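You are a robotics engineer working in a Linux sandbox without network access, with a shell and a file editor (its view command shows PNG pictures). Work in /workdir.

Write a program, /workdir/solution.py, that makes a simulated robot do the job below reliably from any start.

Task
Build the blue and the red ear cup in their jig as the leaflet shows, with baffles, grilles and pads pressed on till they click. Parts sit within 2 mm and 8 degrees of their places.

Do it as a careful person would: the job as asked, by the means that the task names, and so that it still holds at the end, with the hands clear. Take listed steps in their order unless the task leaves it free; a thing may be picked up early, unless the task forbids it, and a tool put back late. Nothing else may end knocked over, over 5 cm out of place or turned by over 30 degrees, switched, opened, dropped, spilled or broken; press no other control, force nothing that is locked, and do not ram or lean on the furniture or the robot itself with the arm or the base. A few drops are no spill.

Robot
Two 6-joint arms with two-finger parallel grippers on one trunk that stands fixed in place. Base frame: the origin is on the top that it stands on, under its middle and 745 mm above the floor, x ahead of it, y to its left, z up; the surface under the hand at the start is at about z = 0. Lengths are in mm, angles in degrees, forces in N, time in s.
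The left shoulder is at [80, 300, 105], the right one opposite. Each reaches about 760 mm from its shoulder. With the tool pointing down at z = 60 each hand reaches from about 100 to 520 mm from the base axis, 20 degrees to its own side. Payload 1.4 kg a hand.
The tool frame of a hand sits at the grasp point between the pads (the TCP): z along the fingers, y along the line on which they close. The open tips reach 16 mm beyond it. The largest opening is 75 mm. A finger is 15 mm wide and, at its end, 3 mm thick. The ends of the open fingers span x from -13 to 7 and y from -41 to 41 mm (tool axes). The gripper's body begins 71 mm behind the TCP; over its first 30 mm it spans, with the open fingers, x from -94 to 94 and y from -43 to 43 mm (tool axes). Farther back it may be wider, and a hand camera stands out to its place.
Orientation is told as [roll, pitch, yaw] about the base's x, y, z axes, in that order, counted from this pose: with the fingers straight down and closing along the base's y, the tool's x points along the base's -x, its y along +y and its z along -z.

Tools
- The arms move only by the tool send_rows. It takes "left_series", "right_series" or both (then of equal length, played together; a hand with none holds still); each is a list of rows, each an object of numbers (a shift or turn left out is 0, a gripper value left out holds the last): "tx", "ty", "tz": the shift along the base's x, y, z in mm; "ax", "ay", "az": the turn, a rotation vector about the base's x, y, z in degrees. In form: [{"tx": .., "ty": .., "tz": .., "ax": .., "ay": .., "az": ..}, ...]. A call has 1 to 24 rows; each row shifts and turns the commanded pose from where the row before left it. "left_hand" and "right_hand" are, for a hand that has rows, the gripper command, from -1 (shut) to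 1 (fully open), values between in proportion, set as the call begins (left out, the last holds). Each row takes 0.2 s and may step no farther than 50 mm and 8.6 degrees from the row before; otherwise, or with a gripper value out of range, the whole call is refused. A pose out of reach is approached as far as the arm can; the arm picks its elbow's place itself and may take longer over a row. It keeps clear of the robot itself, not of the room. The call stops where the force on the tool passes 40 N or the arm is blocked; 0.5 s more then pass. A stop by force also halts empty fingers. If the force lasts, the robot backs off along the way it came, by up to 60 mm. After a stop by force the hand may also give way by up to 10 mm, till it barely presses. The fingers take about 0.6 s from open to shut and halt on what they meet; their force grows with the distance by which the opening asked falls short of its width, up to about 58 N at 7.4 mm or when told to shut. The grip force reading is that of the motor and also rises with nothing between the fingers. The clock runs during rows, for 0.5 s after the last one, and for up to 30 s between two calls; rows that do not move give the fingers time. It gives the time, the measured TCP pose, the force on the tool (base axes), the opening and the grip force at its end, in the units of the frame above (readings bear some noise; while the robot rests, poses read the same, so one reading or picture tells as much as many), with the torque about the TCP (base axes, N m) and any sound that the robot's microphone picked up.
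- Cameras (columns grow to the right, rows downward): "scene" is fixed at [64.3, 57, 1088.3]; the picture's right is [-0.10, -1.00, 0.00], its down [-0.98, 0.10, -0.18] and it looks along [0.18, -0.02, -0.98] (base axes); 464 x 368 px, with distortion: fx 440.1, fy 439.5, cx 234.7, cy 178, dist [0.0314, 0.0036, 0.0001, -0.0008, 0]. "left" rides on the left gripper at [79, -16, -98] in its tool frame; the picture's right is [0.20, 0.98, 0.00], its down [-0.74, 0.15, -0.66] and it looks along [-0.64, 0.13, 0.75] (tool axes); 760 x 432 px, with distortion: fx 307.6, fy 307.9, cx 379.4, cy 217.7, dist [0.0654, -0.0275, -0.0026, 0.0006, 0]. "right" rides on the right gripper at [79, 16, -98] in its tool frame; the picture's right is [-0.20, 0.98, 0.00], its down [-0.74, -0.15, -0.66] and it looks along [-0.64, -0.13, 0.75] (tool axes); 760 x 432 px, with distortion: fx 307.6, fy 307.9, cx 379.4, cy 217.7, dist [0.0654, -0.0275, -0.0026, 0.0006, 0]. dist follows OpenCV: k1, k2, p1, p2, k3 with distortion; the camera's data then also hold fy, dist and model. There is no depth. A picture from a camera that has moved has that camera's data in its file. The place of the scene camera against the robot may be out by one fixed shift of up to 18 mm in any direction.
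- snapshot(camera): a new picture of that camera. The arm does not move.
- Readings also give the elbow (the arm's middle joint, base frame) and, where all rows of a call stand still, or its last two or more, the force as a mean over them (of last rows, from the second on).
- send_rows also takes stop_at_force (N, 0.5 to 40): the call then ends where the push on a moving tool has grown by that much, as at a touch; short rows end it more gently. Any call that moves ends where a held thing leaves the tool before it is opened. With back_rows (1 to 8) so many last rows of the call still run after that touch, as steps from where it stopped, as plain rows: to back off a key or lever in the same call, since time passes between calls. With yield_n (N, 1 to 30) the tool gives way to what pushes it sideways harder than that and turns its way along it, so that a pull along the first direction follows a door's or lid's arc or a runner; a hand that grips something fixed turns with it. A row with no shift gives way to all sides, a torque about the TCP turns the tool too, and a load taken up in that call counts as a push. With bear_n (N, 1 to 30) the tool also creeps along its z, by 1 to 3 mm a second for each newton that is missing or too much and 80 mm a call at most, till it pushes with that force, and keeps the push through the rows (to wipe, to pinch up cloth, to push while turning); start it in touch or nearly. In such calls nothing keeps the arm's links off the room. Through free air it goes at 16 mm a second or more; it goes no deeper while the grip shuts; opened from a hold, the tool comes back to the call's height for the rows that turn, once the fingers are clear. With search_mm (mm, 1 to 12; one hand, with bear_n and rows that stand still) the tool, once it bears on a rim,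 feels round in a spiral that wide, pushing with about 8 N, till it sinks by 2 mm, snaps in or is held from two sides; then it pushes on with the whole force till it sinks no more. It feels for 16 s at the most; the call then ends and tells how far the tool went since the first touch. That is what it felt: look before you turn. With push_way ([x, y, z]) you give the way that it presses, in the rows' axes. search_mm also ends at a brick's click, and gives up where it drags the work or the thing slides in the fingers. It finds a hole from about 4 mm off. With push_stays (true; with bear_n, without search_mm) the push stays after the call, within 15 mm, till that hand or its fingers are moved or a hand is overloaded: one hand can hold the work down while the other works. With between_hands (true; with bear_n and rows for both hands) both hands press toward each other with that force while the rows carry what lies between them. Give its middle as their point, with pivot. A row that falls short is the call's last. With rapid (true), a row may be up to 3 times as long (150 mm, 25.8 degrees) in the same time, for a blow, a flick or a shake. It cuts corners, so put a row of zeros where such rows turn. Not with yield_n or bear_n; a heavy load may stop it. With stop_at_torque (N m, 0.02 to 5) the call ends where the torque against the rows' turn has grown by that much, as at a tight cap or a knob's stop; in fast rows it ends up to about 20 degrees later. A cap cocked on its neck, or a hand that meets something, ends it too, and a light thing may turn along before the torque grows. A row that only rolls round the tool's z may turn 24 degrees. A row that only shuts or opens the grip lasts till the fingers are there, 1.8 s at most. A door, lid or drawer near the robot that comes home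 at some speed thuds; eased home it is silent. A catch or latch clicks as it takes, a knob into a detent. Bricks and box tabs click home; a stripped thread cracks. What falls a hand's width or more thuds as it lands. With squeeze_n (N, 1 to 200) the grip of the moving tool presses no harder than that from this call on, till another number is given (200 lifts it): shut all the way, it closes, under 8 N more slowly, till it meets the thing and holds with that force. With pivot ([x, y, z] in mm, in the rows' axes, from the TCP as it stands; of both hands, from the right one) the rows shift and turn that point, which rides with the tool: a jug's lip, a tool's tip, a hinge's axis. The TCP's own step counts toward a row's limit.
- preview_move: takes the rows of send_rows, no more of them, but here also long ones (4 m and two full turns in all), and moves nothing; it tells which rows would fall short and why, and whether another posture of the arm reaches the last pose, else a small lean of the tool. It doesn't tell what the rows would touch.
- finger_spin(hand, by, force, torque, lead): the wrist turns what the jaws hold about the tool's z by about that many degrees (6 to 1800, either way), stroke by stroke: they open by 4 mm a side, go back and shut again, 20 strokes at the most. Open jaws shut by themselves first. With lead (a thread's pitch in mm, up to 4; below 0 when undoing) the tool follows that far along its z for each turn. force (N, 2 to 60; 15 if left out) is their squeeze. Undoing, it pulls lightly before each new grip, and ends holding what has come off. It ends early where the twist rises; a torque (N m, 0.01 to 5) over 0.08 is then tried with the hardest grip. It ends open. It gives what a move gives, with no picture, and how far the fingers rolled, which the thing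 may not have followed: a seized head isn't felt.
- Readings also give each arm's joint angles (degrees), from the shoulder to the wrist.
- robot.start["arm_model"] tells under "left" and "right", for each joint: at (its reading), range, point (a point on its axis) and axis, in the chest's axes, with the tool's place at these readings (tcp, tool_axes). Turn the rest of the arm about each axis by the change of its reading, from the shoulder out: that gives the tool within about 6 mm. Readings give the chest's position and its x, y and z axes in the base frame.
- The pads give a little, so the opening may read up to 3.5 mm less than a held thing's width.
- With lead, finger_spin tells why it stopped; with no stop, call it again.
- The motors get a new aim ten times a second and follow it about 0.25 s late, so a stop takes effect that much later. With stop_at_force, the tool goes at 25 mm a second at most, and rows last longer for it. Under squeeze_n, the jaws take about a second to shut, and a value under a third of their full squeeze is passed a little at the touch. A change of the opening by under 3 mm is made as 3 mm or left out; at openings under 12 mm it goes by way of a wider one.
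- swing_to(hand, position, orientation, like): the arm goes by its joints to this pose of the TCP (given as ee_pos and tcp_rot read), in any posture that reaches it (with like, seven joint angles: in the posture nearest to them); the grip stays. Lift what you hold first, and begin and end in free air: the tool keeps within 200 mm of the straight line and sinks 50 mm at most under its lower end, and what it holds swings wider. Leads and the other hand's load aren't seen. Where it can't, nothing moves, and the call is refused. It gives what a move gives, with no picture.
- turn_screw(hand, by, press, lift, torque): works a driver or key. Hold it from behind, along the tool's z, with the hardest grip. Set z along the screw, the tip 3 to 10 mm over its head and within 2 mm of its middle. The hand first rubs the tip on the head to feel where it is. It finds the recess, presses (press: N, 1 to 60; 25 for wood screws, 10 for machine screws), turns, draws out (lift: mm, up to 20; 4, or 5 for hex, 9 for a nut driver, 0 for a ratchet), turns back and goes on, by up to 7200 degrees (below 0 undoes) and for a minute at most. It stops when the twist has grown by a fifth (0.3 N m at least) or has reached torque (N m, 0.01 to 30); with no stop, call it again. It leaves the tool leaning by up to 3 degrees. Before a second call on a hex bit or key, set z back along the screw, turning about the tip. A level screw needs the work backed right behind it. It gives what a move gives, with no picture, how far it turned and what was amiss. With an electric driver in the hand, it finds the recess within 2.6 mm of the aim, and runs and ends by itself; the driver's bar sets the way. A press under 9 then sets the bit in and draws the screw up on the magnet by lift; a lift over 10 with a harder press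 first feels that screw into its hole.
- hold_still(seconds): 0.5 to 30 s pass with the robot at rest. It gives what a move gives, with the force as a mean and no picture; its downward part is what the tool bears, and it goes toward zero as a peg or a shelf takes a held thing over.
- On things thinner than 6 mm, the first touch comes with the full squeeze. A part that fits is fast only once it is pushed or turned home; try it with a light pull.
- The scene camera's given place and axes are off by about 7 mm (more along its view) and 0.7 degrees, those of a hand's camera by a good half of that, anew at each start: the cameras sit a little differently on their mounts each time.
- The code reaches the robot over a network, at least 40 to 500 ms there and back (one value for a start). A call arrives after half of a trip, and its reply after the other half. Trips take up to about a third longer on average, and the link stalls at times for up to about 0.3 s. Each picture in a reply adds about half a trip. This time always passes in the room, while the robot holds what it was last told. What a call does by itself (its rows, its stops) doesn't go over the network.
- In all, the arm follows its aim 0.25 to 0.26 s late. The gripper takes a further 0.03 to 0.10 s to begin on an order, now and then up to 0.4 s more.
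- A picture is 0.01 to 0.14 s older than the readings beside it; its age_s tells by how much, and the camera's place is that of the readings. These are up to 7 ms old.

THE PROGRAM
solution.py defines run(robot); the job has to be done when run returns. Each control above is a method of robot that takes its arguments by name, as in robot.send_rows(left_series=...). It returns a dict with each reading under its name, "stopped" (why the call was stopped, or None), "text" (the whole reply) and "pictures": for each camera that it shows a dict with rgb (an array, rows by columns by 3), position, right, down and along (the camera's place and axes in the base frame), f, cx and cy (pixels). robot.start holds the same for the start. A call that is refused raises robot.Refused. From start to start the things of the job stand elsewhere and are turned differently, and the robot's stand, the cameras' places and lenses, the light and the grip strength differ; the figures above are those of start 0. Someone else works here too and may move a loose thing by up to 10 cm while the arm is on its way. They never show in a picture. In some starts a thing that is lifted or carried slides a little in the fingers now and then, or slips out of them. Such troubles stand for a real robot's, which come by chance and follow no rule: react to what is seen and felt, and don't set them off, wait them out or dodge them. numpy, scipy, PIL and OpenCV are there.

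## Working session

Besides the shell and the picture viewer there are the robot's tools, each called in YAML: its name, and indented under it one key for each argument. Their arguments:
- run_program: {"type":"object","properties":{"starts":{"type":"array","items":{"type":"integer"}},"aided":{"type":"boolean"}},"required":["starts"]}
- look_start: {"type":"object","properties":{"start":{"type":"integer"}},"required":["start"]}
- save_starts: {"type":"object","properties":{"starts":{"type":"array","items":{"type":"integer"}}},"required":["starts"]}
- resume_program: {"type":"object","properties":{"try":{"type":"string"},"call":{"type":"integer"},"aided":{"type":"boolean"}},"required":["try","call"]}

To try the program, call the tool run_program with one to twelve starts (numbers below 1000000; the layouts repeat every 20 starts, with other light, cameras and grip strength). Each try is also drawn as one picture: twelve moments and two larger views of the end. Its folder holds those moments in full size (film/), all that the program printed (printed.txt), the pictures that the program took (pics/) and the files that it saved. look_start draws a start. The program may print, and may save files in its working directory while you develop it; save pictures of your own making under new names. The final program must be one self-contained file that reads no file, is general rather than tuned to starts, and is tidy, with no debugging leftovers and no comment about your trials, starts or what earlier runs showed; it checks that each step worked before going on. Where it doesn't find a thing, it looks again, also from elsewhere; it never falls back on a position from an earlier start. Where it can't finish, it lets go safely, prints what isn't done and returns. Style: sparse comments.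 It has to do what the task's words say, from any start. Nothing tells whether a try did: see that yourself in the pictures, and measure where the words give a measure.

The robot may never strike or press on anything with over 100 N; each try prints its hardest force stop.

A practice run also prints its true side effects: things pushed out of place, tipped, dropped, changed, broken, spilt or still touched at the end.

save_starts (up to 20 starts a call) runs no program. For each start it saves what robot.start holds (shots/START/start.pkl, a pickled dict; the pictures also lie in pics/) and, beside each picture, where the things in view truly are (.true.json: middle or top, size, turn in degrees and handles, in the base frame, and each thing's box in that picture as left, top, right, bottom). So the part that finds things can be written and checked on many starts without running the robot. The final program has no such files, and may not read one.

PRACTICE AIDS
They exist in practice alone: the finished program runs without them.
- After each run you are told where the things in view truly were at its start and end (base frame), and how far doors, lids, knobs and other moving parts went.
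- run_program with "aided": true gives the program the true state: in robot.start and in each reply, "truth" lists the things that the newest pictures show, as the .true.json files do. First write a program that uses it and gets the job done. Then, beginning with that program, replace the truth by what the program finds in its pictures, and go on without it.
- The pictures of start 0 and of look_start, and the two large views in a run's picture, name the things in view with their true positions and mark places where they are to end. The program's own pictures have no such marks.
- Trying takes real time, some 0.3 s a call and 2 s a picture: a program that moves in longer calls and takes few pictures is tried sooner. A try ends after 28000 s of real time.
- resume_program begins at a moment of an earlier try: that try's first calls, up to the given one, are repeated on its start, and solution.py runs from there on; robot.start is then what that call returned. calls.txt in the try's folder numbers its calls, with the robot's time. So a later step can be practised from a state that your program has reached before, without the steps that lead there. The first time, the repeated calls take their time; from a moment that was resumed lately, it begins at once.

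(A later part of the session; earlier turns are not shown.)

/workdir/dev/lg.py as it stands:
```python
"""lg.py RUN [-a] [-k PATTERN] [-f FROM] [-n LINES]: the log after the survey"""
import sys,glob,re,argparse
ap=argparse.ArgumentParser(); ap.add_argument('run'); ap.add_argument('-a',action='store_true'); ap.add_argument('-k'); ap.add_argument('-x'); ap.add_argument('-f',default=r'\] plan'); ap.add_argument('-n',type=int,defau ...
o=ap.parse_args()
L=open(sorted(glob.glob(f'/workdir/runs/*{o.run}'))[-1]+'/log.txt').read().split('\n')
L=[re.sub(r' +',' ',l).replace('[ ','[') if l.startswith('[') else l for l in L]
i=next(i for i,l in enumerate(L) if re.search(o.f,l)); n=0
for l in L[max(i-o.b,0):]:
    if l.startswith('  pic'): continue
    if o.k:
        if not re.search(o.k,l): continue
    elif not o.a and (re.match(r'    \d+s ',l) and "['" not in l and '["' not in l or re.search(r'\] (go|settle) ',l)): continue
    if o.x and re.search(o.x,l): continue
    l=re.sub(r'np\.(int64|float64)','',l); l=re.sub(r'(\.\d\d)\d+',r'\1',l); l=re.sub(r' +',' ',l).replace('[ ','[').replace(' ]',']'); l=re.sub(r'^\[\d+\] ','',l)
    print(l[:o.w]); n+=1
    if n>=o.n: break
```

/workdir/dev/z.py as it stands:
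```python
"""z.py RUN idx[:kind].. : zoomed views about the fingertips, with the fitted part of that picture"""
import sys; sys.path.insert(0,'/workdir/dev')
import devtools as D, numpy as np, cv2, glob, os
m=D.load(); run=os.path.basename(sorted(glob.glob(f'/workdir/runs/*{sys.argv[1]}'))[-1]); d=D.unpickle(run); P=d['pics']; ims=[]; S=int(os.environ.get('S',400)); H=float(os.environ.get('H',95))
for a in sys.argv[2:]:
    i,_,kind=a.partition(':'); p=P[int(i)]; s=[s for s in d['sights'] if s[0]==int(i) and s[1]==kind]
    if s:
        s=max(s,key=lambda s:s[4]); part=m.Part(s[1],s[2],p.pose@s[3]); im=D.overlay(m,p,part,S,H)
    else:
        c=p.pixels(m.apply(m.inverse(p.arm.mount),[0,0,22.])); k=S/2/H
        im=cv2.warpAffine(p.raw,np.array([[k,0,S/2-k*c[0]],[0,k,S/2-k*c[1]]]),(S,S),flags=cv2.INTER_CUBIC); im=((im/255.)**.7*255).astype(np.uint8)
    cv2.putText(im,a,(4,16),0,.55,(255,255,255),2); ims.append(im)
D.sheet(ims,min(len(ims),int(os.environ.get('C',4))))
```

```bash
cd /workdir && python dev/lg.py 027_start50 -f 'plan aside lens' -n 24 -w 150 -x 'anchor|sight shell|held|dipped'; echo ....; python dev/lg.py 027_start50 -f 'plan lens red' -n 34 -w 150 -x 'anchor|sight shell|held|dipped'; echo ...; python dev/lg.py 027_start50 -a -f '701s r n2' -b 14 -n 22 -w 190
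```

```text
plan aside lens [312. 25. 13.] ('left', (300), 13, array([348., 415., 1.]))
 sight lens pic 49 agr 0.82 at [311.3 25.4 13.3] tilt 0.3 moved [-1.1 0.4 0.2] TRUE [311.0, 26.0, 13.0] t0 y46.0
 sight lens pic 50 agr 0.85 at [311.4 24.9 13.5] tilt 0.3 moved [0.1 -0.4 0.2] TRUE [311.0, 26.0, 13.0] t0 y46.0
miss [-0.1 0.4 0.4 -0.1 0.2 -0.6]
gripped lens 18 15.1
 sight lens pic 51 agr 0.35 at [318.2 29.9 14.7] tilt 1.1 moved [0.2 -0.2 0.2] TRUE [315.0, 31.0, 19.0] t90 y121.0
 sight lens pic 51 agr 0.44 at [318.1 29.8 15.2] tilt 0.5 moved [0.1 -0.4 0.7] TRUE [315.0, 31.0, 19.0] t90 y121.0
 sight lens pic 51 agr 0.48 at [317.7 29.5 10.] tilt 0.9 moved [-0.9 0. -0.6] TRUE [315.0, 31.0, 19.0] t90 y121.0
 sight lens pic 51 agr 0.51 at [318.4 28.9 15.3] tilt 11.1 moved [0.2 -1. 1.] TRUE [315.0, 31.0, 19.0] t90 y121.0
 sight lens pic 51 agr 0.44 at [318. 30.2 14.3] tilt 13.3 moved [0.1 0. -0.6] TRUE [315.0, 31.0, 19.0] t90 y121.0
 sight lens pic 51 agr 0.36 at [318.1 28.8 14.5] tilt 24.4 moved [-0.1 -0.8 0.4] TRUE [315.0, 31.0, 19.0] t90 y121.0
 sight lens pic 51 agr 0.39 at [317. 30. 15.8] tilt 22.0 moved [-0.6 -0.7 0.4] TRUE [315.0, 31.0, 19.0] t90 y121.0
 sight lens pic 51 agr 0.42 at [318.9 28. 6.4] tilt 1.8 moved [-0.3 -0.8 -0.4] TRUE [315.0, 31.0, 19.0] t90 y121.0
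TROUBLE a lens is not where it was
plan shell blue [423. -84. 12.] 0.6 ('right', (0), 4)
miss [0.1 0.4 1.4 -0.5 0.3 -0.1]
gripped shell 56 54.9
aim [0. 0. 0.] [0.04 -0.43 0.] 7.11 0.3
sunk shell 0 [-1.05 -1.9 0.39] 1.7
rests shell [-0.22 -0.72 -0.62] 0.5 0.43 -1.95 0
plan aside driver [345. -119. 13.] ('right', (0), 4, array([248., -499., 1.]))
 sight driver pic 61 agr 0.88 at [344.6 -117.3 13.2] tilt 0.8 moved [-0.3 1.6 0.] TRUE [343.0, -117.0, 14.0] t0 y-71.0
 sight driver pic 62 agr 0.76 at [345.2 -117.6 13.6] tilt 0.8 moved [0.6 -0.3 0.4] TRUE [343.0, -117.0, 14.0] t0 y-71.0
miss [-0.1 -0.6 0.2 -0.4 0.2 0.2]
....
plan lens red [377. 413. 10.] inf None
plan aside lens [377. 413. 10.] ('left', (269.99), 66, array([207., -55., 3.]))
 sight lens pic 86 agr 0.79 at [377.2 413.9 9.9] tilt 90.3 moved [-0.2 0.5 0.1] TRUE [377.0, 413.0, 9.0] t90 y-179.0
 sight lens pic 87 agr 0.91 at [377.3 414.4 10.] tilt 90.4 moved [0.2 0.5 0.1] TRUE [377.0, 413.0, 9.0] t90 y-179.0
miss [-0. -0.2 0.3 -0.3 0.4 0.1]
gripped lens 18 16.6
 sight lens pic 88 agr 0.93 at [378.6 414.3 34.7] tilt 90.4 moved [0.1 -0.7 0.2] TRUE [379.0, 413.0, 33.0] t90 y-179.0
 sight lens pic 88 agr 0.90 at [378.5 414.4 35.3] tilt 90.8 moved [0. -0.6 0.8] TRUE [379.0, 413.0, 33.0] t90 y-179.0
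slid [-0.6 0.1 -0.5 -0. 0.1 0.1] [1.06 0.9]
 sight lens pic 89 agr 0.35 at [206.8 -57.2 33.4] tilt 26.4 moved [0.1 -0. -0.1] TRUE [207.0, -56.0, 33.0] t26 y-85.0
 sight lens pic 89 agr 0.61 at [206.4 -58.2 34.7] tilt 23.2 moved [0. -1.1 1.1] TRUE [207.0, -56.0, 33.0] t26 y-85.0
 sight lens pic 89 agr 0.39 at [208.6 -60.3 32.9] tilt 24.2 moved [1. -0.9 2.4] TRUE [207.0, -56.0, 33.0] t26 y-85.0
 sight lens pic 89 agr 0.77 at [206.2 -57.1 34.6] tilt 16.6 moved [-0.3 0.1 1.7] TRUE [207.0, -56.0, 33.0] t26 y-85.0
 sight lens pic 89 agr 0.30 at [207.6 -57. 33.3] tilt 38.0 moved [0.6 0.5 -0.7] TRUE [207.0, -56.0, 33.0] t26 y-85.0
 sight lens pic 89 agr 0.73 at [206.7 -57.3 35.3] tilt 6.9 moved [0. 0. 3.1] TRUE [207.0, -56.0, 33.0] t26 y-85.0
 sight lens pic 89 agr 0.35 at [208.1 -58. 35.4] tilt 52.5 moved [1.2 0.2 1.] TRUE [207.0, -56.0, 33.0] t26 y-85.0
 sight lens pic 89 agr 0.16 at [208.9 -62.4 29.1] tilt 26.6 moved [0.3 -0.4 1.7] TRUE [207.0, -56.0, 33.0] t26 y-85.0
slid [-0.9 -0.2 -0.2 -1.2 -9.8 2.] [0.48 0.61 0.34 0.74 0.27 0.67 0.29 0.06]
 sight lens pic 90 agr 0.23 at [207.5 -54. 8.] tilt 27.2 moved [-0.4 1.4 -0.6] TRUE [205.0, -49.0, 5.0] t0 y-80.0
TROUBLE a lens is not where it was
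fit lens None [203.74 -49.46 10.] ((0.84), array([204.9, -48.8, 5.7]), 1)
found lens None [204.9 -48.8 5.7] 1 0.84
plan lens red [205. -49. 6.] 3.2 ('right', (60), 13)
 sight lens pic 94 agr 0.94 at [205.4 -48.8 6.1] tilt 0.6 moved [0.5 -0. 0.4] TRUE [205.0, -49.0, 5.0] t0 y-80.0
 sight board pic 94 agr 0.93 at [176.4 -12.6 6.4] tilt 0.1 moved [0.6 0.9 -0.6] TRUE [176.0, -14.0, 7.0] t0 y158.0
 sight lens pic 95 agr 0.98 at [205.4 -48.8 6.3] tilt 0.3 moved [0. -0. 0.2] TRUE [205.0, -49.0, 5.0] t0 y-80.0
miss [-0. -0.3 -0.1 -0.3 0.3 0.4]
gripped lens 18 16.9
 sight lens pic 96 agr 0.78 at [205.6 -47.5 28.1] tilt 0.1 moved [-0.1 0.2 -0.1] TRUE [206.0, -47.0, 27.0] t0 y-80.0
 sight lens pic 96 agr 0.78 at [205.6 -47.6 28.] tilt 0.9 moved [-0.2 0. -0.1] TRUE [206.0, -47.0, 27.0] t0 y-80.0
 sight lens pic 97 agr 0.73 at [302.2 -90.6 57.3] tilt 0.2 moved [-0. 0. -0.1] TRUE [301.0, -90.0, 56.0] t0 y-99.0
 sight lens pic 97 agr 0.75 at [302. -90.8 57.4] tilt 1.6 moved [-0.2 -0.2 -0.] TRUE [301.0, -90.0, 56.0] t0 y-99.0
 sight lens pic 98 agr 0.77 at [297.3 -86.4 43.1] tilt 0.2 moved [0. 0. -0.] TRUE [297.0, -86.0, 42.0] t0 y-99.0
 sight lens pic 98 agr 0.75 at [297.2 -86.5 43.1] tilt 1.4 moved [-0.1 -0.2 -0.] TRUE [297.0, -86.0, 42.0] t0 y-99.0
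...
 sight shell pic 113 agr 0.96 at [295.9 16.4 20.5] tilt 0.0 moved [-1. -0.2 -0.2] TRUE [296.0, 17.0, 20.0] t0 y-44.0
 sight board pic 113 agr 0.91 at [296.9 16.3 20.9] tilt 0.1 moved [-0.1 -0.3 -0.4] TRUE [295.0, 17.0, 21.0] t0 y89.0
 sight board pic 113 agr 0.94 at [296.6 16.4 21.4] tilt 0.4 moved [-0.4 -0.3 -1.9] TRUE [295.0, 17.0, 21.0] t0 y89.0
 sight board pic 113 agr 0.91 at [297. 16.3 20.6] tilt 0.3 moved [0.4 -0. -0.5] TRUE [295.0, 17.0, 21.0] t0 y89.0
rests board [-0.09 -0.32 -0.37] 0.1 0.33 -0.38 1.2
plan board red [256. -274. 8.] 2.4 ('right', 180, 4)
 696s r n13 tip [253.3 -273.6 48.] F [-0.4 -0.5 3.1] gap 23.0 {'right_hand': -0.38} 
go right [255. -274. 67.] 25.64 11
 sight board pic 114 agr 1.00 at [256.9 -275.6 7.4] tilt 0.4 moved [0.6 -1.3 -0.2] TRUE [255.0, -274.0, 7.0] t0 y111.0
 698s r n5 tip [257.1 -274.6 21.3] F [-0.1 1.3 3.] gap 23.0 
 sight board pic 115 agr 0.89 at [257. -276.1 7.2] tilt 0.4 moved [0.1 -0.5 -0.2] TRUE [255.0, -274.0, 7.0] t0 y111.0
 700s r n3 tip [257.3 -275.5 13.1] F [0. 2. 2.4] gap 23.0 
 701s r n2 tip [258. -277.6 8.3] F [-0.2 0.4 -0.6] gap 23.0 ['stops so far: 1, the hardest at 40 N', 'stopped in row 2 (right hand): the force on the tool passed its limit at 40 N (the readi
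 702s r n2 tip [257. -276.6 8.7] F [1. 0.8 -0.3] gap 23.0 ['stops so far: 1, the hardest at 40 N']
settle right 2 [0.23 -0. -0.03 -0.06 -0.87 -0.36]
miss [-0.2 0. 0. 0.1 0.9 0.4]
 705s r n7 tip [257. -276.5 8.7] F [-2.6 0.8 -1.] gap 8.1 {'squeeze_n': 30, 'right_hand': -1.0} ['stops so far: 1, the hardest at 40 N']
gripped board 9 8.1
 706s r n5 tip [257.7 -276.7 32.5] F [-0.1 1.5 -3.4] gap 8.1 ['stops so far: 1, the hardest at 40 N']
 sight board pic 116 agr 0.86 at [258.2 -277.4 31.7] tilt 0.4 moved [0.4 -1.1 0.4] TRUE [257.0, -275.0, 31.0] t1 y111.0
 sight board pic 116 agr 0.89 at [258.3 -277.6 31.4] tilt 1.3 moved [0.3 -1.4 0.2] TRUE [257.0, -275.0, 31.0] t1 y111.0
slid [-1.2 -0.1 -0.4 0.1 0.1 0.] [0.99 0.89]
```

```bash
cd /workdir && python dev/lg.py 027_start50 -a -f 'gripped lens 18 15.1' -b 9 -n 40 -w 260 -x 'sight lens pic 51'; python dev/z.py 027_start50 50:lens 51:lens 52:lens
```

```text
 sight lens pic 50 agr 0.85 at [311.4 24.9 13.5] tilt 0.3 moved [0.1 -0.4 0.2] TRUE [311.0, 26.0, 13.0] t0 y46.0
 270s l n3 tip [313.4 24. 19.6] F [0.7 0.4 2.7] gap 32.0 
 271s l n2 tip [311.7 23.7 14.8] F [-0.4 0.8 -1.9] gap 32.0 
 272s l n2 tip [311.6 23.4 14.8] F [-0.8 1.2 -1.7] gap 32.0 
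 273s l n2 tip [312.1 23.8 14.6] F [-2.6 3.9 -1.3] gap 32.0 
settle left 3 [0.14 -0.38 -0.39 0.13 -0.21 0.62]
miss [-0.1 0.4 0.4 -0.1 0.2 -0.6]
 276s l n7 tip [318. 27.2 14.7] F [-2.5 3.5 -2.9] gap 15.1 {'squeeze_n': 30, 'left_hand': -1.0} 
gripped lens 18 15.1
 278s l n5 tip [318.1 28.2 15.5] F [-5.9 5.3 -19.] gap 14.6 
held [-0.3 0.1 -0.1 -0. -0. 0.] [0.48 0.44 0.43 0.48 0.41 0.29 0.32 0.32]
 282s l n14 tip [348. 414.8 63.1] F [5.4 2.4 2.2] gap 10.3 
 284s l n3 tip [346.4 415.4 30.8] F [0.3 1.2 1.6] gap 10.3 
go left [346. 414. 51.] 41.14 15
TROUBLE a lens is not where it was
 286s l n4 tip [346.8 415. 30.5] F [-0.8 -0.9 -1.8] gap 16.2 {'left_hand': -0.56} 
 288s l n6 tip [348.6 415.7 60.8] F [0.7 -0.1 -3.9] gap 16.2 
plan shell blue [423. -84. 12.] 0.6 ('right', (0), 4)
 292s l n6 tip [257.3 335.3 130.2] F [-0.7 0.7 -3.2] gap 16.2 
go left [257. 335. 140.] 8.66 4
 295s r n12 tip [423.7 -79. 55.4] F [-9. -5.3 -3.] gap 70.0 {'right_hand': 0.86} 
go right [422. -84. 70.] 14.16 10
 sight shell pic 53 agr 0.98 at [423.4 -84.8 13.3] tilt 0.7 moved [0.4 -1.1 1.2] TRUE [423.0, -84.0, 12.0] t0 y-97.0
 298s r n5 tip [422.4 -83.4 32.7] F [-2.3 -0.4 1.9] gap 70.0 
 sight shell pic 54 agr 0.98 at [423. -83.9 13.6] tilt 0.6 moved [-0.4 0.9 0.3] TRUE [423.0, -84.0, 12.0] t0 y-97.0
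 300s r n3 tip [423.7 -83. 19.] F [-1. 0. 1.6] gap 70.0 
 301s r n2 tip [423.8 -84.3 13.3] F [2.5 1.5 -1.2] gap 70.0 
 302s r n2 tip [422.8 -84.6 13.4] F [1.9 0.4 -0.4] gap 70.0 
 303s r n2 tip [423.8 -83.6 13.1] F [-3.7 -1.4 -1.5] gap 70.0 
 305s r n2 tip [424.7 -83.3 16.5] F [2. 0.4 0.8] gap 70.0 
 306s r n2 tip [424.4 -82.6 15.9] F [-2.3 -0.6 -0.3] gap 70.0 
 307s r n2 tip [424.6 -83.2 15.9] F [1.1 -1.3 0.2] gap 70.0 
 308s r n2 tip [421.1 -85.3 13.] F [-4. -3. -2.9] gap 70.0 
 310s r n2 tip [423.9 -83.9 15.3] F [-0.3 -1.2 -0.4] gap 70.0 
 311s r n2 tip [423.7 -83.5 15.3] F [-2.3 -2.5 -0.9] gap 70.0 
settle right 9 [-0.13 -0.43 -1.39 0.53 -0.27 0.11]
miss [0.1 0.4 1.4 -0.5 0.3 -0.1]
 313s r n7 tip [423.6 -83.9 15.4] F [0.4 1.1 0.3] gap 54.9 {'squeeze_n': 20, 'right_hand': -1.0} 
gripped shell 56 54.9
 315s r n5 tip [423.1 -83.3 35.] F [0.6 -0.5 -3.1] gap 54.9 
```

View /tmp/v.png

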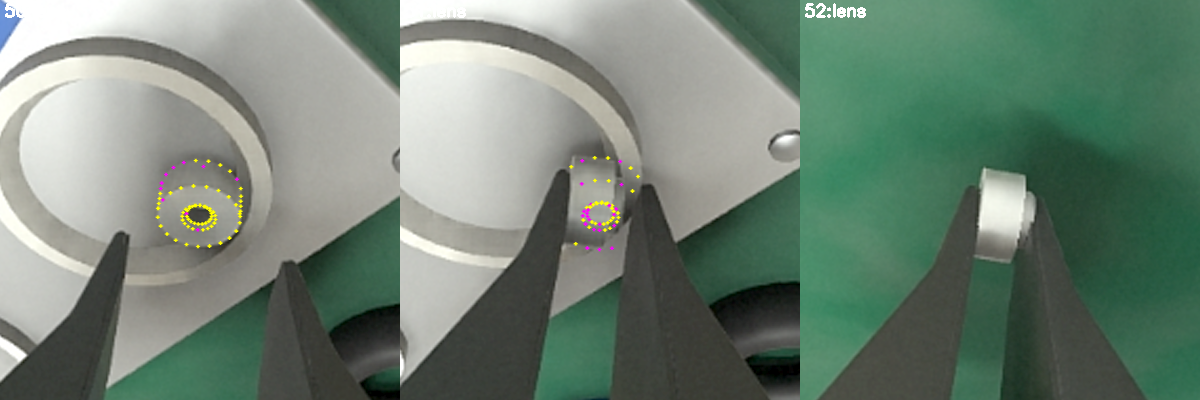

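```bash
cd /workdir && python dev/lg.py 027_start50 -f 'sunk driver 0 .*2\.0|sunk driver 0 .*1\.9' -n 200 -w 150 -k 'sunk|rests|press|TROUBLE|plan|driver pic.*TRUE \[29[78].0, -8|dipped' | awk '!/sight/ || !s[$4]++' | tail -42; python dev/lg.py 027_start52 -a -f 'TROUBLE the left arm does not' -b 12 -n 14 -w 170;  python dev/lg.py 027_start52 -f 'plan driver red' -k 'plan|go |TROUBLE' -n 24 -w 170
```

```text
sunk driver 0 [-0.03 0.11 2.05] 1.8
rests driver [0.36 -0.38 -0.24] 0.3 0.08 0.71 0
plan driver red [247. -497. 7.] 0.4 ('right', (0), 4)
dipped 3.49 [-3.1 -2.6 3.1]
dipped -0.03 [-3.7 -2.8 4.3]
 sight driver pic 156 agr 0.79 at [297.8 -87.4 45.5] tilt 0.2 moved [0.1 0. -0.1] TRUE [298.0, -89.0, 46.0] t0 y-28.0
 sight driver pic 157 agr 0.79 at [298. -87.3 45.5] tilt 0.2 moved [0.1 0. -0.2] TRUE [297.0, -88.0, 46.0] t0 y-29.0
 sight driver pic 158 agr 0.80 at [297.7 -86.9 45.7] tilt 0.3 moved [0.1 0. -0.1] TRUE [297.0, -88.0, 46.0] t0 y-29.0
dipped 6.31 [-1.8 -2. 0.3]
dipped 1.66 [-4. -3. 3.1]
dipped -0.14 [-4.3 -3.2 4.6]
sunk driver 0 [-0.17 -0.39 2.05] 1.7
 sight driver pic 160 agr 0.43 at [297.3 -87.4 35.6] tilt 0.1 moved [0. -0. -0.3] TRUE [297.0, -88.0, 38.0] t4 y-30.0
rests driver [0.35 0.05 1.23] 4.2 0.12 3.17 0
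 sight driver pic 161 agr 0.42 at [297.3 -87.3 35.8] tilt 0.1 moved [0.1 -0. -0.1] TRUE [297.0, -88.0, 38.0] t4 y-30.0
rests driver [0.53 -0.23 1.05] 3.9 -0.34 2.91 0
 sight driver pic 162 agr 0.45 at [297.2 -87.2 35.6] tilt 0.1 moved [-0. 0.1 -0.3] TRUE [297.0, -88.0, 38.0] t4 y-30.0
rests driver [0.33 0.07 1.16] 4.3 0.09 3.06 0
dipped 0.52 [-5.2 -4. 2.3]
dipped 0.01 [-4.1 -3.4 3.1]
press 2 [-1. -0.6 1.6 -0.4 0.6 0.3] [0.3 1.1 4.1]
rests driver [-0.14 0.28 0.87] 3.8 -0.31 2.36 0
rests driver [0.22 -0.11 0.53] 3.5 -0.38 1.8 0
TROUBLE a driver does not sit well in the red cup
plan driver red [298. -87. 36.] 0.5 ('right', (0), 4)
TROUBLE a driver is not where it was
TROUBLE no driver was found for the red cup
 trace("TROUBLE", trouble) # DEV
go left [538. 174. 51.] 4.80 11
 sight shell pic 49 agr 0.96 at [540.3 173.7 12.8] tilt 0.4 moved [1.8 -0.4 -0.2] TRUE [538.0, 175.0, 12.0] t0 y-63.0
 211s l n3 tip [549.2 172.5 37.5] F [-10.1 1.3 -1.2] gap 70.1 
 sight shell pic 50 agr 0.95 at [540.3 174.9 13.1] tilt 0.3 moved [-0.1 1.1 0.3] TRUE [538.0, 175.0, 12.0] t0 y-63.0
 212s l n4 tip [538.1 175.1 9.3] F [12.1 -2.9 1.6] gap 70.1 
 213s l n2 tip [539.9 175.1 13.1] F [5.1 -1. 0.7] gap 70.1 
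settle left 1 [0.58 0.28 0.4 -0.05 -0.51 -0.07]
miss [-0.6 -0.3 -0.4 0.1 0.5 0.1]
 215s l n7 tip [541.7 174.1 18.] F [11.5 -2.3 4.5] gap 54.4 {'squeeze_n': 20, 'left_hand': -1.0} 
gripped shell 56 54.4
TROUBLE the left arm does not reach that far
 217s l n4 tip [554. 170.5 64.1] F [-2. -0.4 -2.4] gap 54.4 
 220s l n11 tip [365.2 360. 41.1] F [0.4 -0.4 2.] gap 54.4 
go left [363. 360. 57.] 31.57 9
plan driver red [148. -5. 5.] 6.0 ('left', (255), 22)
go left [148. -2. 65.] 49.15 6
go left [295. -184. 83.] -99.0 False
go left [295. -184. 75.] -99.0 False
TROUBLE there is no clear way to the red cup
go left [367. 300. 53.] 52.10 14
plan driver red [368. 301. 6.] 6.0 ('left', (255), 22)
go left [365. 301. 66.] 49.86 2
go left [295. -185. 83.] -99.0 False
go left [295. -185. 75.] -99.0 False
TROUBLE there is no clear way to the red cup
go left [367. 300. 53.] 52.26 2
plan driver red [369. 302. 6.] 5.9 ('left', (255), 22)
go left [366. 301. 66.] 49.43 2
go left [295. -185. 82.] -99.0 False
go left [295. -185. 74.] 14.63 False
TROUBLE there is no clear way to the red cup
 trace("TROUBLE", trouble) # DEV
```

```bash
cd /workdir && wc -l src/*.py && cat src/a_base.py src/b_arm.py
```

```text
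   100 src/a_base.py
   327 src/b_arm.py
   162 src/c_pic.py
   131 src/d_jig.py
   235 src/e_parts.py
   232 src/f_find.py
   188 src/g_survey.py
   207 src/h_grasp.py
   361 src/i_handle.py
   197 src/j_main.py
  2140 total
"""Builds the blue and the red ear cup in their jig, in the order of the leaflet."""
import heapq
from functools import cached_property

import cv2
import numpy as np
from scipy.ndimage import distance_transform_edt, gaussian_filter1d
from scipy.spatial.transform import Rotation

X, Y, Z = np.eye(3)


class Trouble(Exception):
    """A step went wrong, but can be tried again."""


def trace(*what):  # DEV
    pass  # DEV


def unit(v):
    return v / (np.linalg.norm(v, axis=-1, keepdims=True) + 1e-12)


def turn(degrees):
    return cv2.Rodrigues(np.radians(np.asarray(degrees, float)))[0]


def turn_of(R):
    return Rotation.from_matrix(R).as_rotvec(degrees=True)


def frame(R=None, p=(0, 0, 0)):
    T = np.eye(4)
    T[:3, 3] = p
    if R is not None:
        T[:3, :3] = R
    return T


def inverse(T):
    return frame(T[:3, :3].T, -T[:3, :3].T @ T[:3, 3])


def apply(T, points):
    return np.asarray(points) @ T[:3, :3].T + T[:3, 3]


def shifted(T, v):
    return frame(T[:3, :3], T[:3, 3] + v)


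def nudged(T, step):
    """T shifted by step[:3] and turned about its own origin by step[3:]."""
    return frame(turn(step[3:]) @ T[:3, :3], T[:3, 3] + step[:3])


def step_between(A, B):
    return np.r_[B[:3, 3] - A[:3, 3], turn_of(B[:3, :3] @ A[:3, :3].T)]


def angle_between(a, b):
    return np.degrees(np.arccos(np.clip(unit(a) @ unit(b), -1, 1)))


def turn_onto(a, b):
    axis = np.cross(a, b)
    return turn(unit(axis if np.linalg.norm(axis) > 1e-9 else X) * angle_between(a, b))


def nearest_rotation(M):
    u, _, v = np.linalg.svd(np.array(M, float))
    return u @ v


def hand_axes(heading, lean=0.0):
    """Fingers down, the camera facing the heading, the tips leaning that way."""
    return turn(Z * heading) @ turn(-Y * lean) @ np.diag([-1.0, 1.0, -1.0])


def ramp(value, low, high):
    return np.clip((value - low) / (high - low), 0, 1)


def ring(radius, z=0.0, count=48):
    a = np.arange(count) * 2 * np.pi / count
    return np.c_[radius * np.cos(a), radius * np.sin(a), np.full(count, float(z))]


def spread(corners, counts, inset=0.08):
    """Points and directions along a chain of straight edges."""
    corners = np.array(corners, float)
    points, ways = [], []
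    for a, b, count in zip(corners, corners[1:], counts):
        t = inset + (1 - 2 * inset) * (np.arange(count) + 0.5) / count
        points.append(a + t[:, None] * (b - a))
        ways.append(np.tile(unit(b - a), (count, 1)))
    return np.vstack(points), np.vstack(ways)


# ---------------------------------------------------------------- arms

JOINTS = [0, 1, 3, 4, 5, 6]
# Degrees by which a motor's aim has to lead its joint, for either way.
FRICTION = np.array([[-0.42, -1.25, -0.95, -0.6, -0.62, -0.6], [0.38, 0.8, 0.8, 0.65, 0.58, 0.6]])
BREAKAWAY = 1.5  # the most that the shoulder needs to start downward
SCATTER = np.array([0.12, 0.2, 0.2, 0.12, 0.12, 0.15])
TAP_YIELD = np.array([0.26, 0.56, 0.47, 0.33, 0.34, 0.33])
# A link lags behind its motor by the backlash, and by a share of the motor's lead.
BACKLASH = np.array([0.075, 0.01, 0.025, 0.025, 0.02, 0.01])
FLEX = np.array([0.35, 0.066, 0.03, 0.063, 0.09, 0.13])
LAG = BACKLASH + FLEX * np.ptp(FRICTION, axis=0) / 2
STIFFNESS = np.array([1.05, 1.05, 1.05, 0.13, 0.13, 0.13])  # N m for each degree of lead
FULL_GAP = 75.0
TIP = 16.0
# Spread of an arm's unknown errors: joint zeros, lag, sag, tool and foot (shift, turn).
ERROR_SPREAD = np.r_[0.6, 0.7, 0.7, 4, 2, 2.5, [0.3] * 6, [0.25] * 4,
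                     0.7, 0.7, 1.2, [0.3] * 3, [25.0] * 3, 0.25, 0.9]
SAG = np.array([0.3, 0.35, 0.95, 0.8])  # degrees that the shoulder, elbow and wrist joints give under their load


def row_of(step):
    return dict(zip(("tx", "ty", "tz", "ax", "ay", "az"), map(float, step)))


class Arm:
    """One arm: its readings, its true pose as calibrated, and moves that allow for its friction."""

    def __init__(self, robot, side):
        self.robot, self.side = robot, side
        self.sign = 1 if side == "left" else -1
        start = robot.start
        model = start["arm_model"][side]
        chest = np.array(start["chest position"]) * Z
        self.zero = np.array(model["at"])[JOINTS]
        self.limits = np.array(model["range"])[JOINTS].T
        self.pivots = np.array(model["point"])[JOINTS] + chest
        self.axes = unit(np.array(model["axis"])[JOINTS])
        self.rest = frame(nearest_rotation(np.array(model["tool_axes"]).T), model["tcp"] + chest)
        self.foot = self.pivots[0] * [1, 1, 0]
        self.given_mount = inverse(self.rest) @ camera_frame(start["pictures"][side])
        self.mount = self.given_mount.copy()
        self.errors = np.zeros(len(ERROR_SPREAD))
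        self.gains = np.ones(3, np.float32)
        self.local = np.eye(4)
        self.lead = FRICTION.copy()
        self.slack = np.zeros(6)
        self.angles = self.zero.copy()
        self.read(start)
        self.aim = self.angles.copy()
        self.commanded, self.unsure = self.chain(self.aim)[0], False
        self.held = self.in_hand = self.width = self.parked = None
        self.snaps, self.calibrated = 0, False

    def chain(self, angles):
        """The tool's pose, its change per degree of each joint, and the joints' places."""
        R, t = np.eye(3), np.zeros(3)
        axes, pivots = np.empty((6, 3)), np.empty((6, 3))
        for i in range(6):
            axes[i], pivots[i] = R @ self.axes[i], R @ self.pivots[i] + t
            R = R @ turn(self.axes[i] * (angles[i] - self.zero[i]))
            t = pivots[i] - R @ self.pivots[i]
        T = frame(R, t) @ self.rest
        return T, np.vstack([np.radians(np.cross(axes, T[:3, 3] - pivots)).T, axes.T]), pivots

    def modelled(self, angles, lag, errors):
        T, J, pivots = self.chain(angles)
        reach = [np.linalg.norm((p - self.foot)[:2]) for p in (pivots[1], pivots[2], pivots[4])]
        links = angles + errors[:6] - lag * (1 + errors[6:12])
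        wrist = np.sum(J[3:].T * np.cross(Z, apply(T, [-40, 0, -120]) - pivots), 1)[3:5] / 100
        links[1:5] += (SAG + errors[12:16]) * np.r_[(reach[1] + 2 * reach[2]) / 800 - 1, (reach[2] - reach[1]) / 300 - 1, wrist]
        T = self.chain(links)[0] @ nudged(np.eye(4), errors[16:22])
        return nudged(frame(p=self.foot), np.r_[errors[22:], 0]) @ shifted(T, -self.foot)

    def pose_at(self, angles, lag=0.0):
        return self.local @ self.modelled(angles, lag, self.errors)

    @property
    def lag(self):
        lead = self.aim - self.ease()
        return BACKLASH * self.slack + FLEX * np.r_[np.clip(lead[0], -0.5, 0.5), lead[1:]]

    @property
    def pose(self):
        return self.pose_at(self.angles, self.lag)

    def solve(self, target, angles=None):
        """Joint angles for a true pose, and their distance from the joints' ends (below 0: out of reach)."""
        angles = (self.angles if angles is None else angles).copy()
        weight = np.r_[1, 1, 1, 3, 3, 3]
        for _ in range(25):
            miss = step_between(self.pose_at(angles), target) * weight
            if np.abs(miss).max() < 0.03:
                return angles, min((angles - self.limits[0]).min(), (self.limits[1] - angles).min())
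            J = self.chain(angles)[1] * weight[:, None]
            change = np.linalg.solve(J.T @ J + 0.01 * np.eye(6), J.T @ miss)
            angles += change * min(1, 30 / np.abs(change).max())
        return angles, -99.0

    def follow(self, angles):
        self.slack = np.clip(self.slack + (angles - self.angles) / BACKLASH, -1, 1)
        self.angles = angles

    def refine(self, angles, seen, weight):
        """Joint angles that agree with both the given ones and a pose of the tool."""
        T, J, _ = self.chain(angles)
        J = J * weight[:, None]
        return angles + np.linalg.solve(J.T @ J + np.eye(6), J.T @ (step_between(T, seen) * weight))

    def read(self, reply, path=()):
        side, self.reply = self.side, reply
        R = Rotation.from_euler("xyz", reply[side + "_tcp_rot"], degrees=True).as_matrix() @ hand_axes(0)
        angles = self.refine(np.array(reply[side + "_joint angles"])[JOINTS],
                             frame(R, reply[side + "_ee_pos"]), np.r_[1, 1, 1, 0.7, 0.7, 0.7])
        for via in path:
            self.follow(np.where(np.abs(via - angles) > 0.7, via, self.angles))
        self.follow(angles)
        self.gap = reply[side + "_finger_gap"]
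        self.force = np.array(reply[side + "_contact_force"])
        self.moment = np.array(reply[side + "_moment"])

    def rows_to(self, aims):
        """Rows that lead the commanded pose through these aims; the robot counts shifts in tenths of a millimetre."""
        rows = []
        for aim in aims:
            following = self.chain(aim)[0]
            step = step_between(self.commanded, following)
            for left in range(int(max(np.linalg.norm(step[:3]) / 49, np.linalg.norm(step[3:]) / 8.5)) + 1, 0, -1):
                step = step_between(self.commanded, following) / left
                step = np.r_[step[:3].round(1), step[3:].round(2)]
                self.commanded = nudged(self.commanded, step)
                rows.append(row_of(step))
        return rows

    def listen(self, reply):
        self.snaps += any(line.startswith("heard") and ("snap" in line or "click" in line) for line in reply["text"].splitlines())
        return reply

    def within_limits(self, angles, margin=0.3):
        return np.clip(angles, self.limits[0] + margin, self.limits[1] - margin)

    def send(self, aims, path=(), gap=None, **options):
        """Commands these motor aims, one row each; tells why they were not reached, if so."""
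        if gap is not None:
            options[self.side + "_hand"] = float(np.clip(2 * gap / FULL_GAP - 1, -1, 1))
        before = self.angles  # DEV
        aims = self.within_limits(np.array(aims))
        rows, upset = self.rows_to(aims), None
        while rows and not upset:
            reply = self.robot.send_rows(**{self.side + "_series": rows[:24]}, **options)
            rows, upset = rows[24:], reply["stopped"] or ("out of reach" if "out of reach" in reply["text"] else None)
            self.listen(reply)
        self.read(reply, () if upset else path)
        self.aim = aims[-1]
        trace("send", self, aims, before, reply, options)  # DEV
        if upset:
            self.aim, self.commanded, self.unsure = self.angles.copy(), self.chain(self.angles)[0], True
            if not reply["stopped"]:
                self.regain()
        return upset

    def regain(self):
        """Makes the commanded pose known again after the arm fell short of it."""
        side, reply, here = self.side, self.reply, self.chain(self.angles)[0]
        outward = unit((here[:3, 3] - self.foot) * [1, 1, 0])
        for shift in (0 * Z, 4 * Z, 8 * Z + 4 * outward, 8 * Z - 4 * outward, 30 * Z):
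            try:
                swung = self.robot.swing_to(hand=side, position=list(map(float, reply[side + "_ee_pos"] + shift)),
                                            orientation=reply[side + "_tcp_rot"], like=reply[side + "_joint angles"])
            except self.robot.Refused:
                continue
            self.aim, self.commanded, self.unsure = self.angles, shifted(here, shift), False
            for _ in range(3):
                self.aim = self.refine(self.aim, self.commanded, np.full(6, 10.0))
            self.read(swung)
            trace("regained", side, shift, (self.aim - self.angles).round(2))  # DEV
            return

    def aims_for(self, path, care=0.0):
        """Motor aims that lead each joint by its friction, so that it comes to rest on the path."""
        aims, last = [], self.angles
        way = np.zeros(6)
        for angles in path:
            way = np.where(np.abs(angles - last) > 0.02, np.sign(angles - last), way)
            lead = np.where(way > 0, self.lead[1], np.where(way < 0, self.lead[0], self.lead.mean(0)))
            aims.append(self.within_limits(angles + lead + way * (LAG - care * SCATTER)))
            last = angles
        return aims, way

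    def learn(self, before, way):
        lead = self.aim - self.angles
        for j in np.flatnonzero(way):
            k = int(way[j] > 0)
            if (self.angles[j] - before[j]) * way[j] > 0.15 or (lead[j] - self.lead[k, j]) * way[j] > 0:
                self.lead[k, j] += 0.5 * (np.clip(lead[j], FRICTION[k, j] - 0.55, FRICTION[k, j] + 0.55) - self.lead[k, j])

    def run(self, path, gap=None, rest=0, care=0.0):
        """Follows a path of joint angles."""
        for i in range(0, len(path), 14):
            part = path[i:i + 14]
            aims, way = self.aims_for(part, care)
            aims += aims[-1:] * (rest if i + 14 >= len(path) else 0)
            before = self.angles if len(part) < 3 else part[-3]
            upset = self.send(aims, part, gap)
            if not upset:
                self.learn(before, way)
            elif upset != "out of reach" or np.abs(self.angles - part[-1]).max() > 4:
                raise Trouble("the %s arm was stopped (%s)" % (self.side, upset))

    def line(self, target, start=None, pace=30.0):
        """Joint angles along a straight line of the tool, or None where it leaves the arm's reach."""
        angles = self.angles if start is None else start
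        begin = self.pose_at(angles)
        step = step_between(begin, target)
        count = int(max(np.linalg.norm(step[:3]) / pace, np.linalg.norm(step[3:]) / 6)) + 1
        path = []
        for i in range(count):
            angles, margin = self.solve(nudged(begin, step * (i + 1) / count), angles)
            if margin < 0:
                return None
            path.append(angles)
        return path

    def sweep(self, start, end):
        """Joint angles along an even turn of all joints."""
        fine = [self.chain(start + (end - start) * t)[0] for t in np.linspace(0, 1, 7)]
        steps = np.array([step_between(a, b) for a, b in zip(fine, fine[1:])])
        count = int(6 * max(np.linalg.norm(steps[:, :3], axis=1).max() / 38,
                            np.linalg.norm(steps[:, 3:], axis=1).max() / 7.3)) + 1
        return [start + (end - start) * (i + 1) / count for i in range(count)]

    def allowed(self, aims):
        """Whether the robot would follow these aims without meeting itself."""
        poses = [self.chain(a)[0] for a in [self.aim] + aims[::-(len(aims) // 23 + 1)][::-1]]
        rows = [row_of(step_between(a, b)) for a, b in zip(poses, poses[1:])]
        return "every row is in reach" in self.robot.preview_move(**{self.side + "_series": rows})["text"]

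    def move(self, target, pace=30.0, **options):
        path = self.line(target, pace=pace)
        if path is None:
            raise Trouble("the %s arm does not reach that far" % self.side)
        self.run(path, **options)

    def ease(self):
        """The motor aims at which no joint is inclined to creep."""
        return self.angles + FRICTION.mean(0)

    def tap(self, change, boost=0.0):
        """Turns joints by small angles with a short pulse, which is surer than a step against friction."""
        way = np.sign(change)
        wanted = np.abs(change) + (1 - self.slack * way) * BACKLASH
        pulse = way * np.minimum(np.ptp(FRICTION, axis=0) / 2 + 0.15 + wanted / TAP_YIELD + boost, 4)
        self.send([self.ease() + pulse, self.ease() + 0.5 * change])

    def settle(self, target, point=TIP * Z, across=0.5, along=0.7, tilt=1.5, tries=9):
        """Edges on till a point of the tool is where the target puts it; the wrist does the finest part."""
        tolerance = np.r_[across, across, along, tilt, tilt, 2 * tilt]
        offset, boost = frame(p=point), np.zeros(6)
        for attempt in range(tries + 1):
            now = self.pose @ offset
            miss = step_between(now, target @ offset) / tolerance
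            worst = max(np.hypot(*miss[:2]), abs(miss[2]), np.hypot(*miss[3:5]), abs(miss[5]))
            if worst < 1 + 0.06 * attempt or attempt == tries:
                break
            J = self.chain(self.angles)[1]
            J[:3] += np.radians(np.cross(J[3:].T, now[:3, :3] @ point)).T
            J /= tolerance[:, None]
            options = []
            for bits in range(1, 64):
                used = [j for j in range(6) if bits >> j & 1]
                change = np.zeros(6)
                change[used] = np.linalg.lstsq(J[:, used], miss, rcond=None)[0]
                scatter = (0.04 + 0.2 * np.abs(change[used]))
                options.append((np.sum((J @ change - miss) ** 2) + np.sum((J[:, used] * scatter) ** 2), bits, change))
            change, before = 0.85 * min(options)[2], self.angles
            boost = np.where(boost * change > 0, boost, 0)
            self.tap(change, np.abs(boost))
            stuck = (self.angles - before) * np.sign(change) < 0.3 * np.abs(change)
            boost = np.where(stuck, boost + 0.3 * np.sign(change), 0)
        trace("settle", self.side, attempt, (miss * tolerance).round(2))  # DEV
        return worst

    def dip(self):
        """Lowers the hand by the shoulder alone, or leans lightly on what is in the way; tells how far it sank."""
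        aims, before = np.tile(self.ease(), (5, 1)), self.pose[2, 3]
        lever = -np.degrees(self.chain(self.angles)[1][2, 1]) / 1000
        lead = BREAKAWAY + 2.5 * lever / STIFFNESS[1]
        aims[:, 1] = self.angles[1] + np.r_[np.linspace(FRICTION[1, 1], lead, 4), lead]
        self.send(aims)
        return before - self.pose[2, 3]

    def sink(self, depth):
        """Lowers the hand till it rests on something, which should be within about this depth; False if it never does."""
        for _ in range(6):
            sunk = self.dip()
            trace("dipped", round(sunk, 2), self.force)  # DEV
            depth -= sunk
            if sunk < 0.5 or depth < -6:
                break
        return sunk < 0.5

    def bear(self, force, point=TIP * Z, rows=4):
        """Pushes straight down at a point of the tool, with about this force beyond the joints' friction."""
        T, J, _ = self.chain(self.angles)
        torque = -force * np.degrees(J[2] + np.radians(np.cross(J[3:].T, T[:3, :3] @ point))[:, 2]) / 1000
        lead = torque / STIFFNESS
        aim = self.ease() + lead + np.clip(lead, -1, 1) * np.ptp(FRICTION, axis=0) / 2
        self.send([self.aim + (aim - self.aim) * min(i / rows, 1) for i in range(1, rows + 3)])

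    def drift(self, point):
        """How a point moves for each millimetre of a dip."""
        T, J, _ = self.chain(self.angles)
        way = J[:3, 1] + np.radians(np.cross(J[3:, 1], point - self.pose[:3, 3]))
        return way / -way[2]

    def fingers(self, gap, rest=3, **options):
        """Opens or shuts the hand, the joints at ease where they stand."""
        self.send([self.ease()] * rest, gap=gap, **options)

    def look(self):
        data = self.listen(self.robot.snapshot(camera=self.side))["pictures"][self.side]
        self.follow(self.refine(self.angles, camera_frame(data) @ inverse(self.given_mount), np.r_[0.5, 0.5, 0.5, 1, 1, 1]))
        picture = Picture(data, self)
        trace("picture", picture, data)  # DEV
        return picture
```

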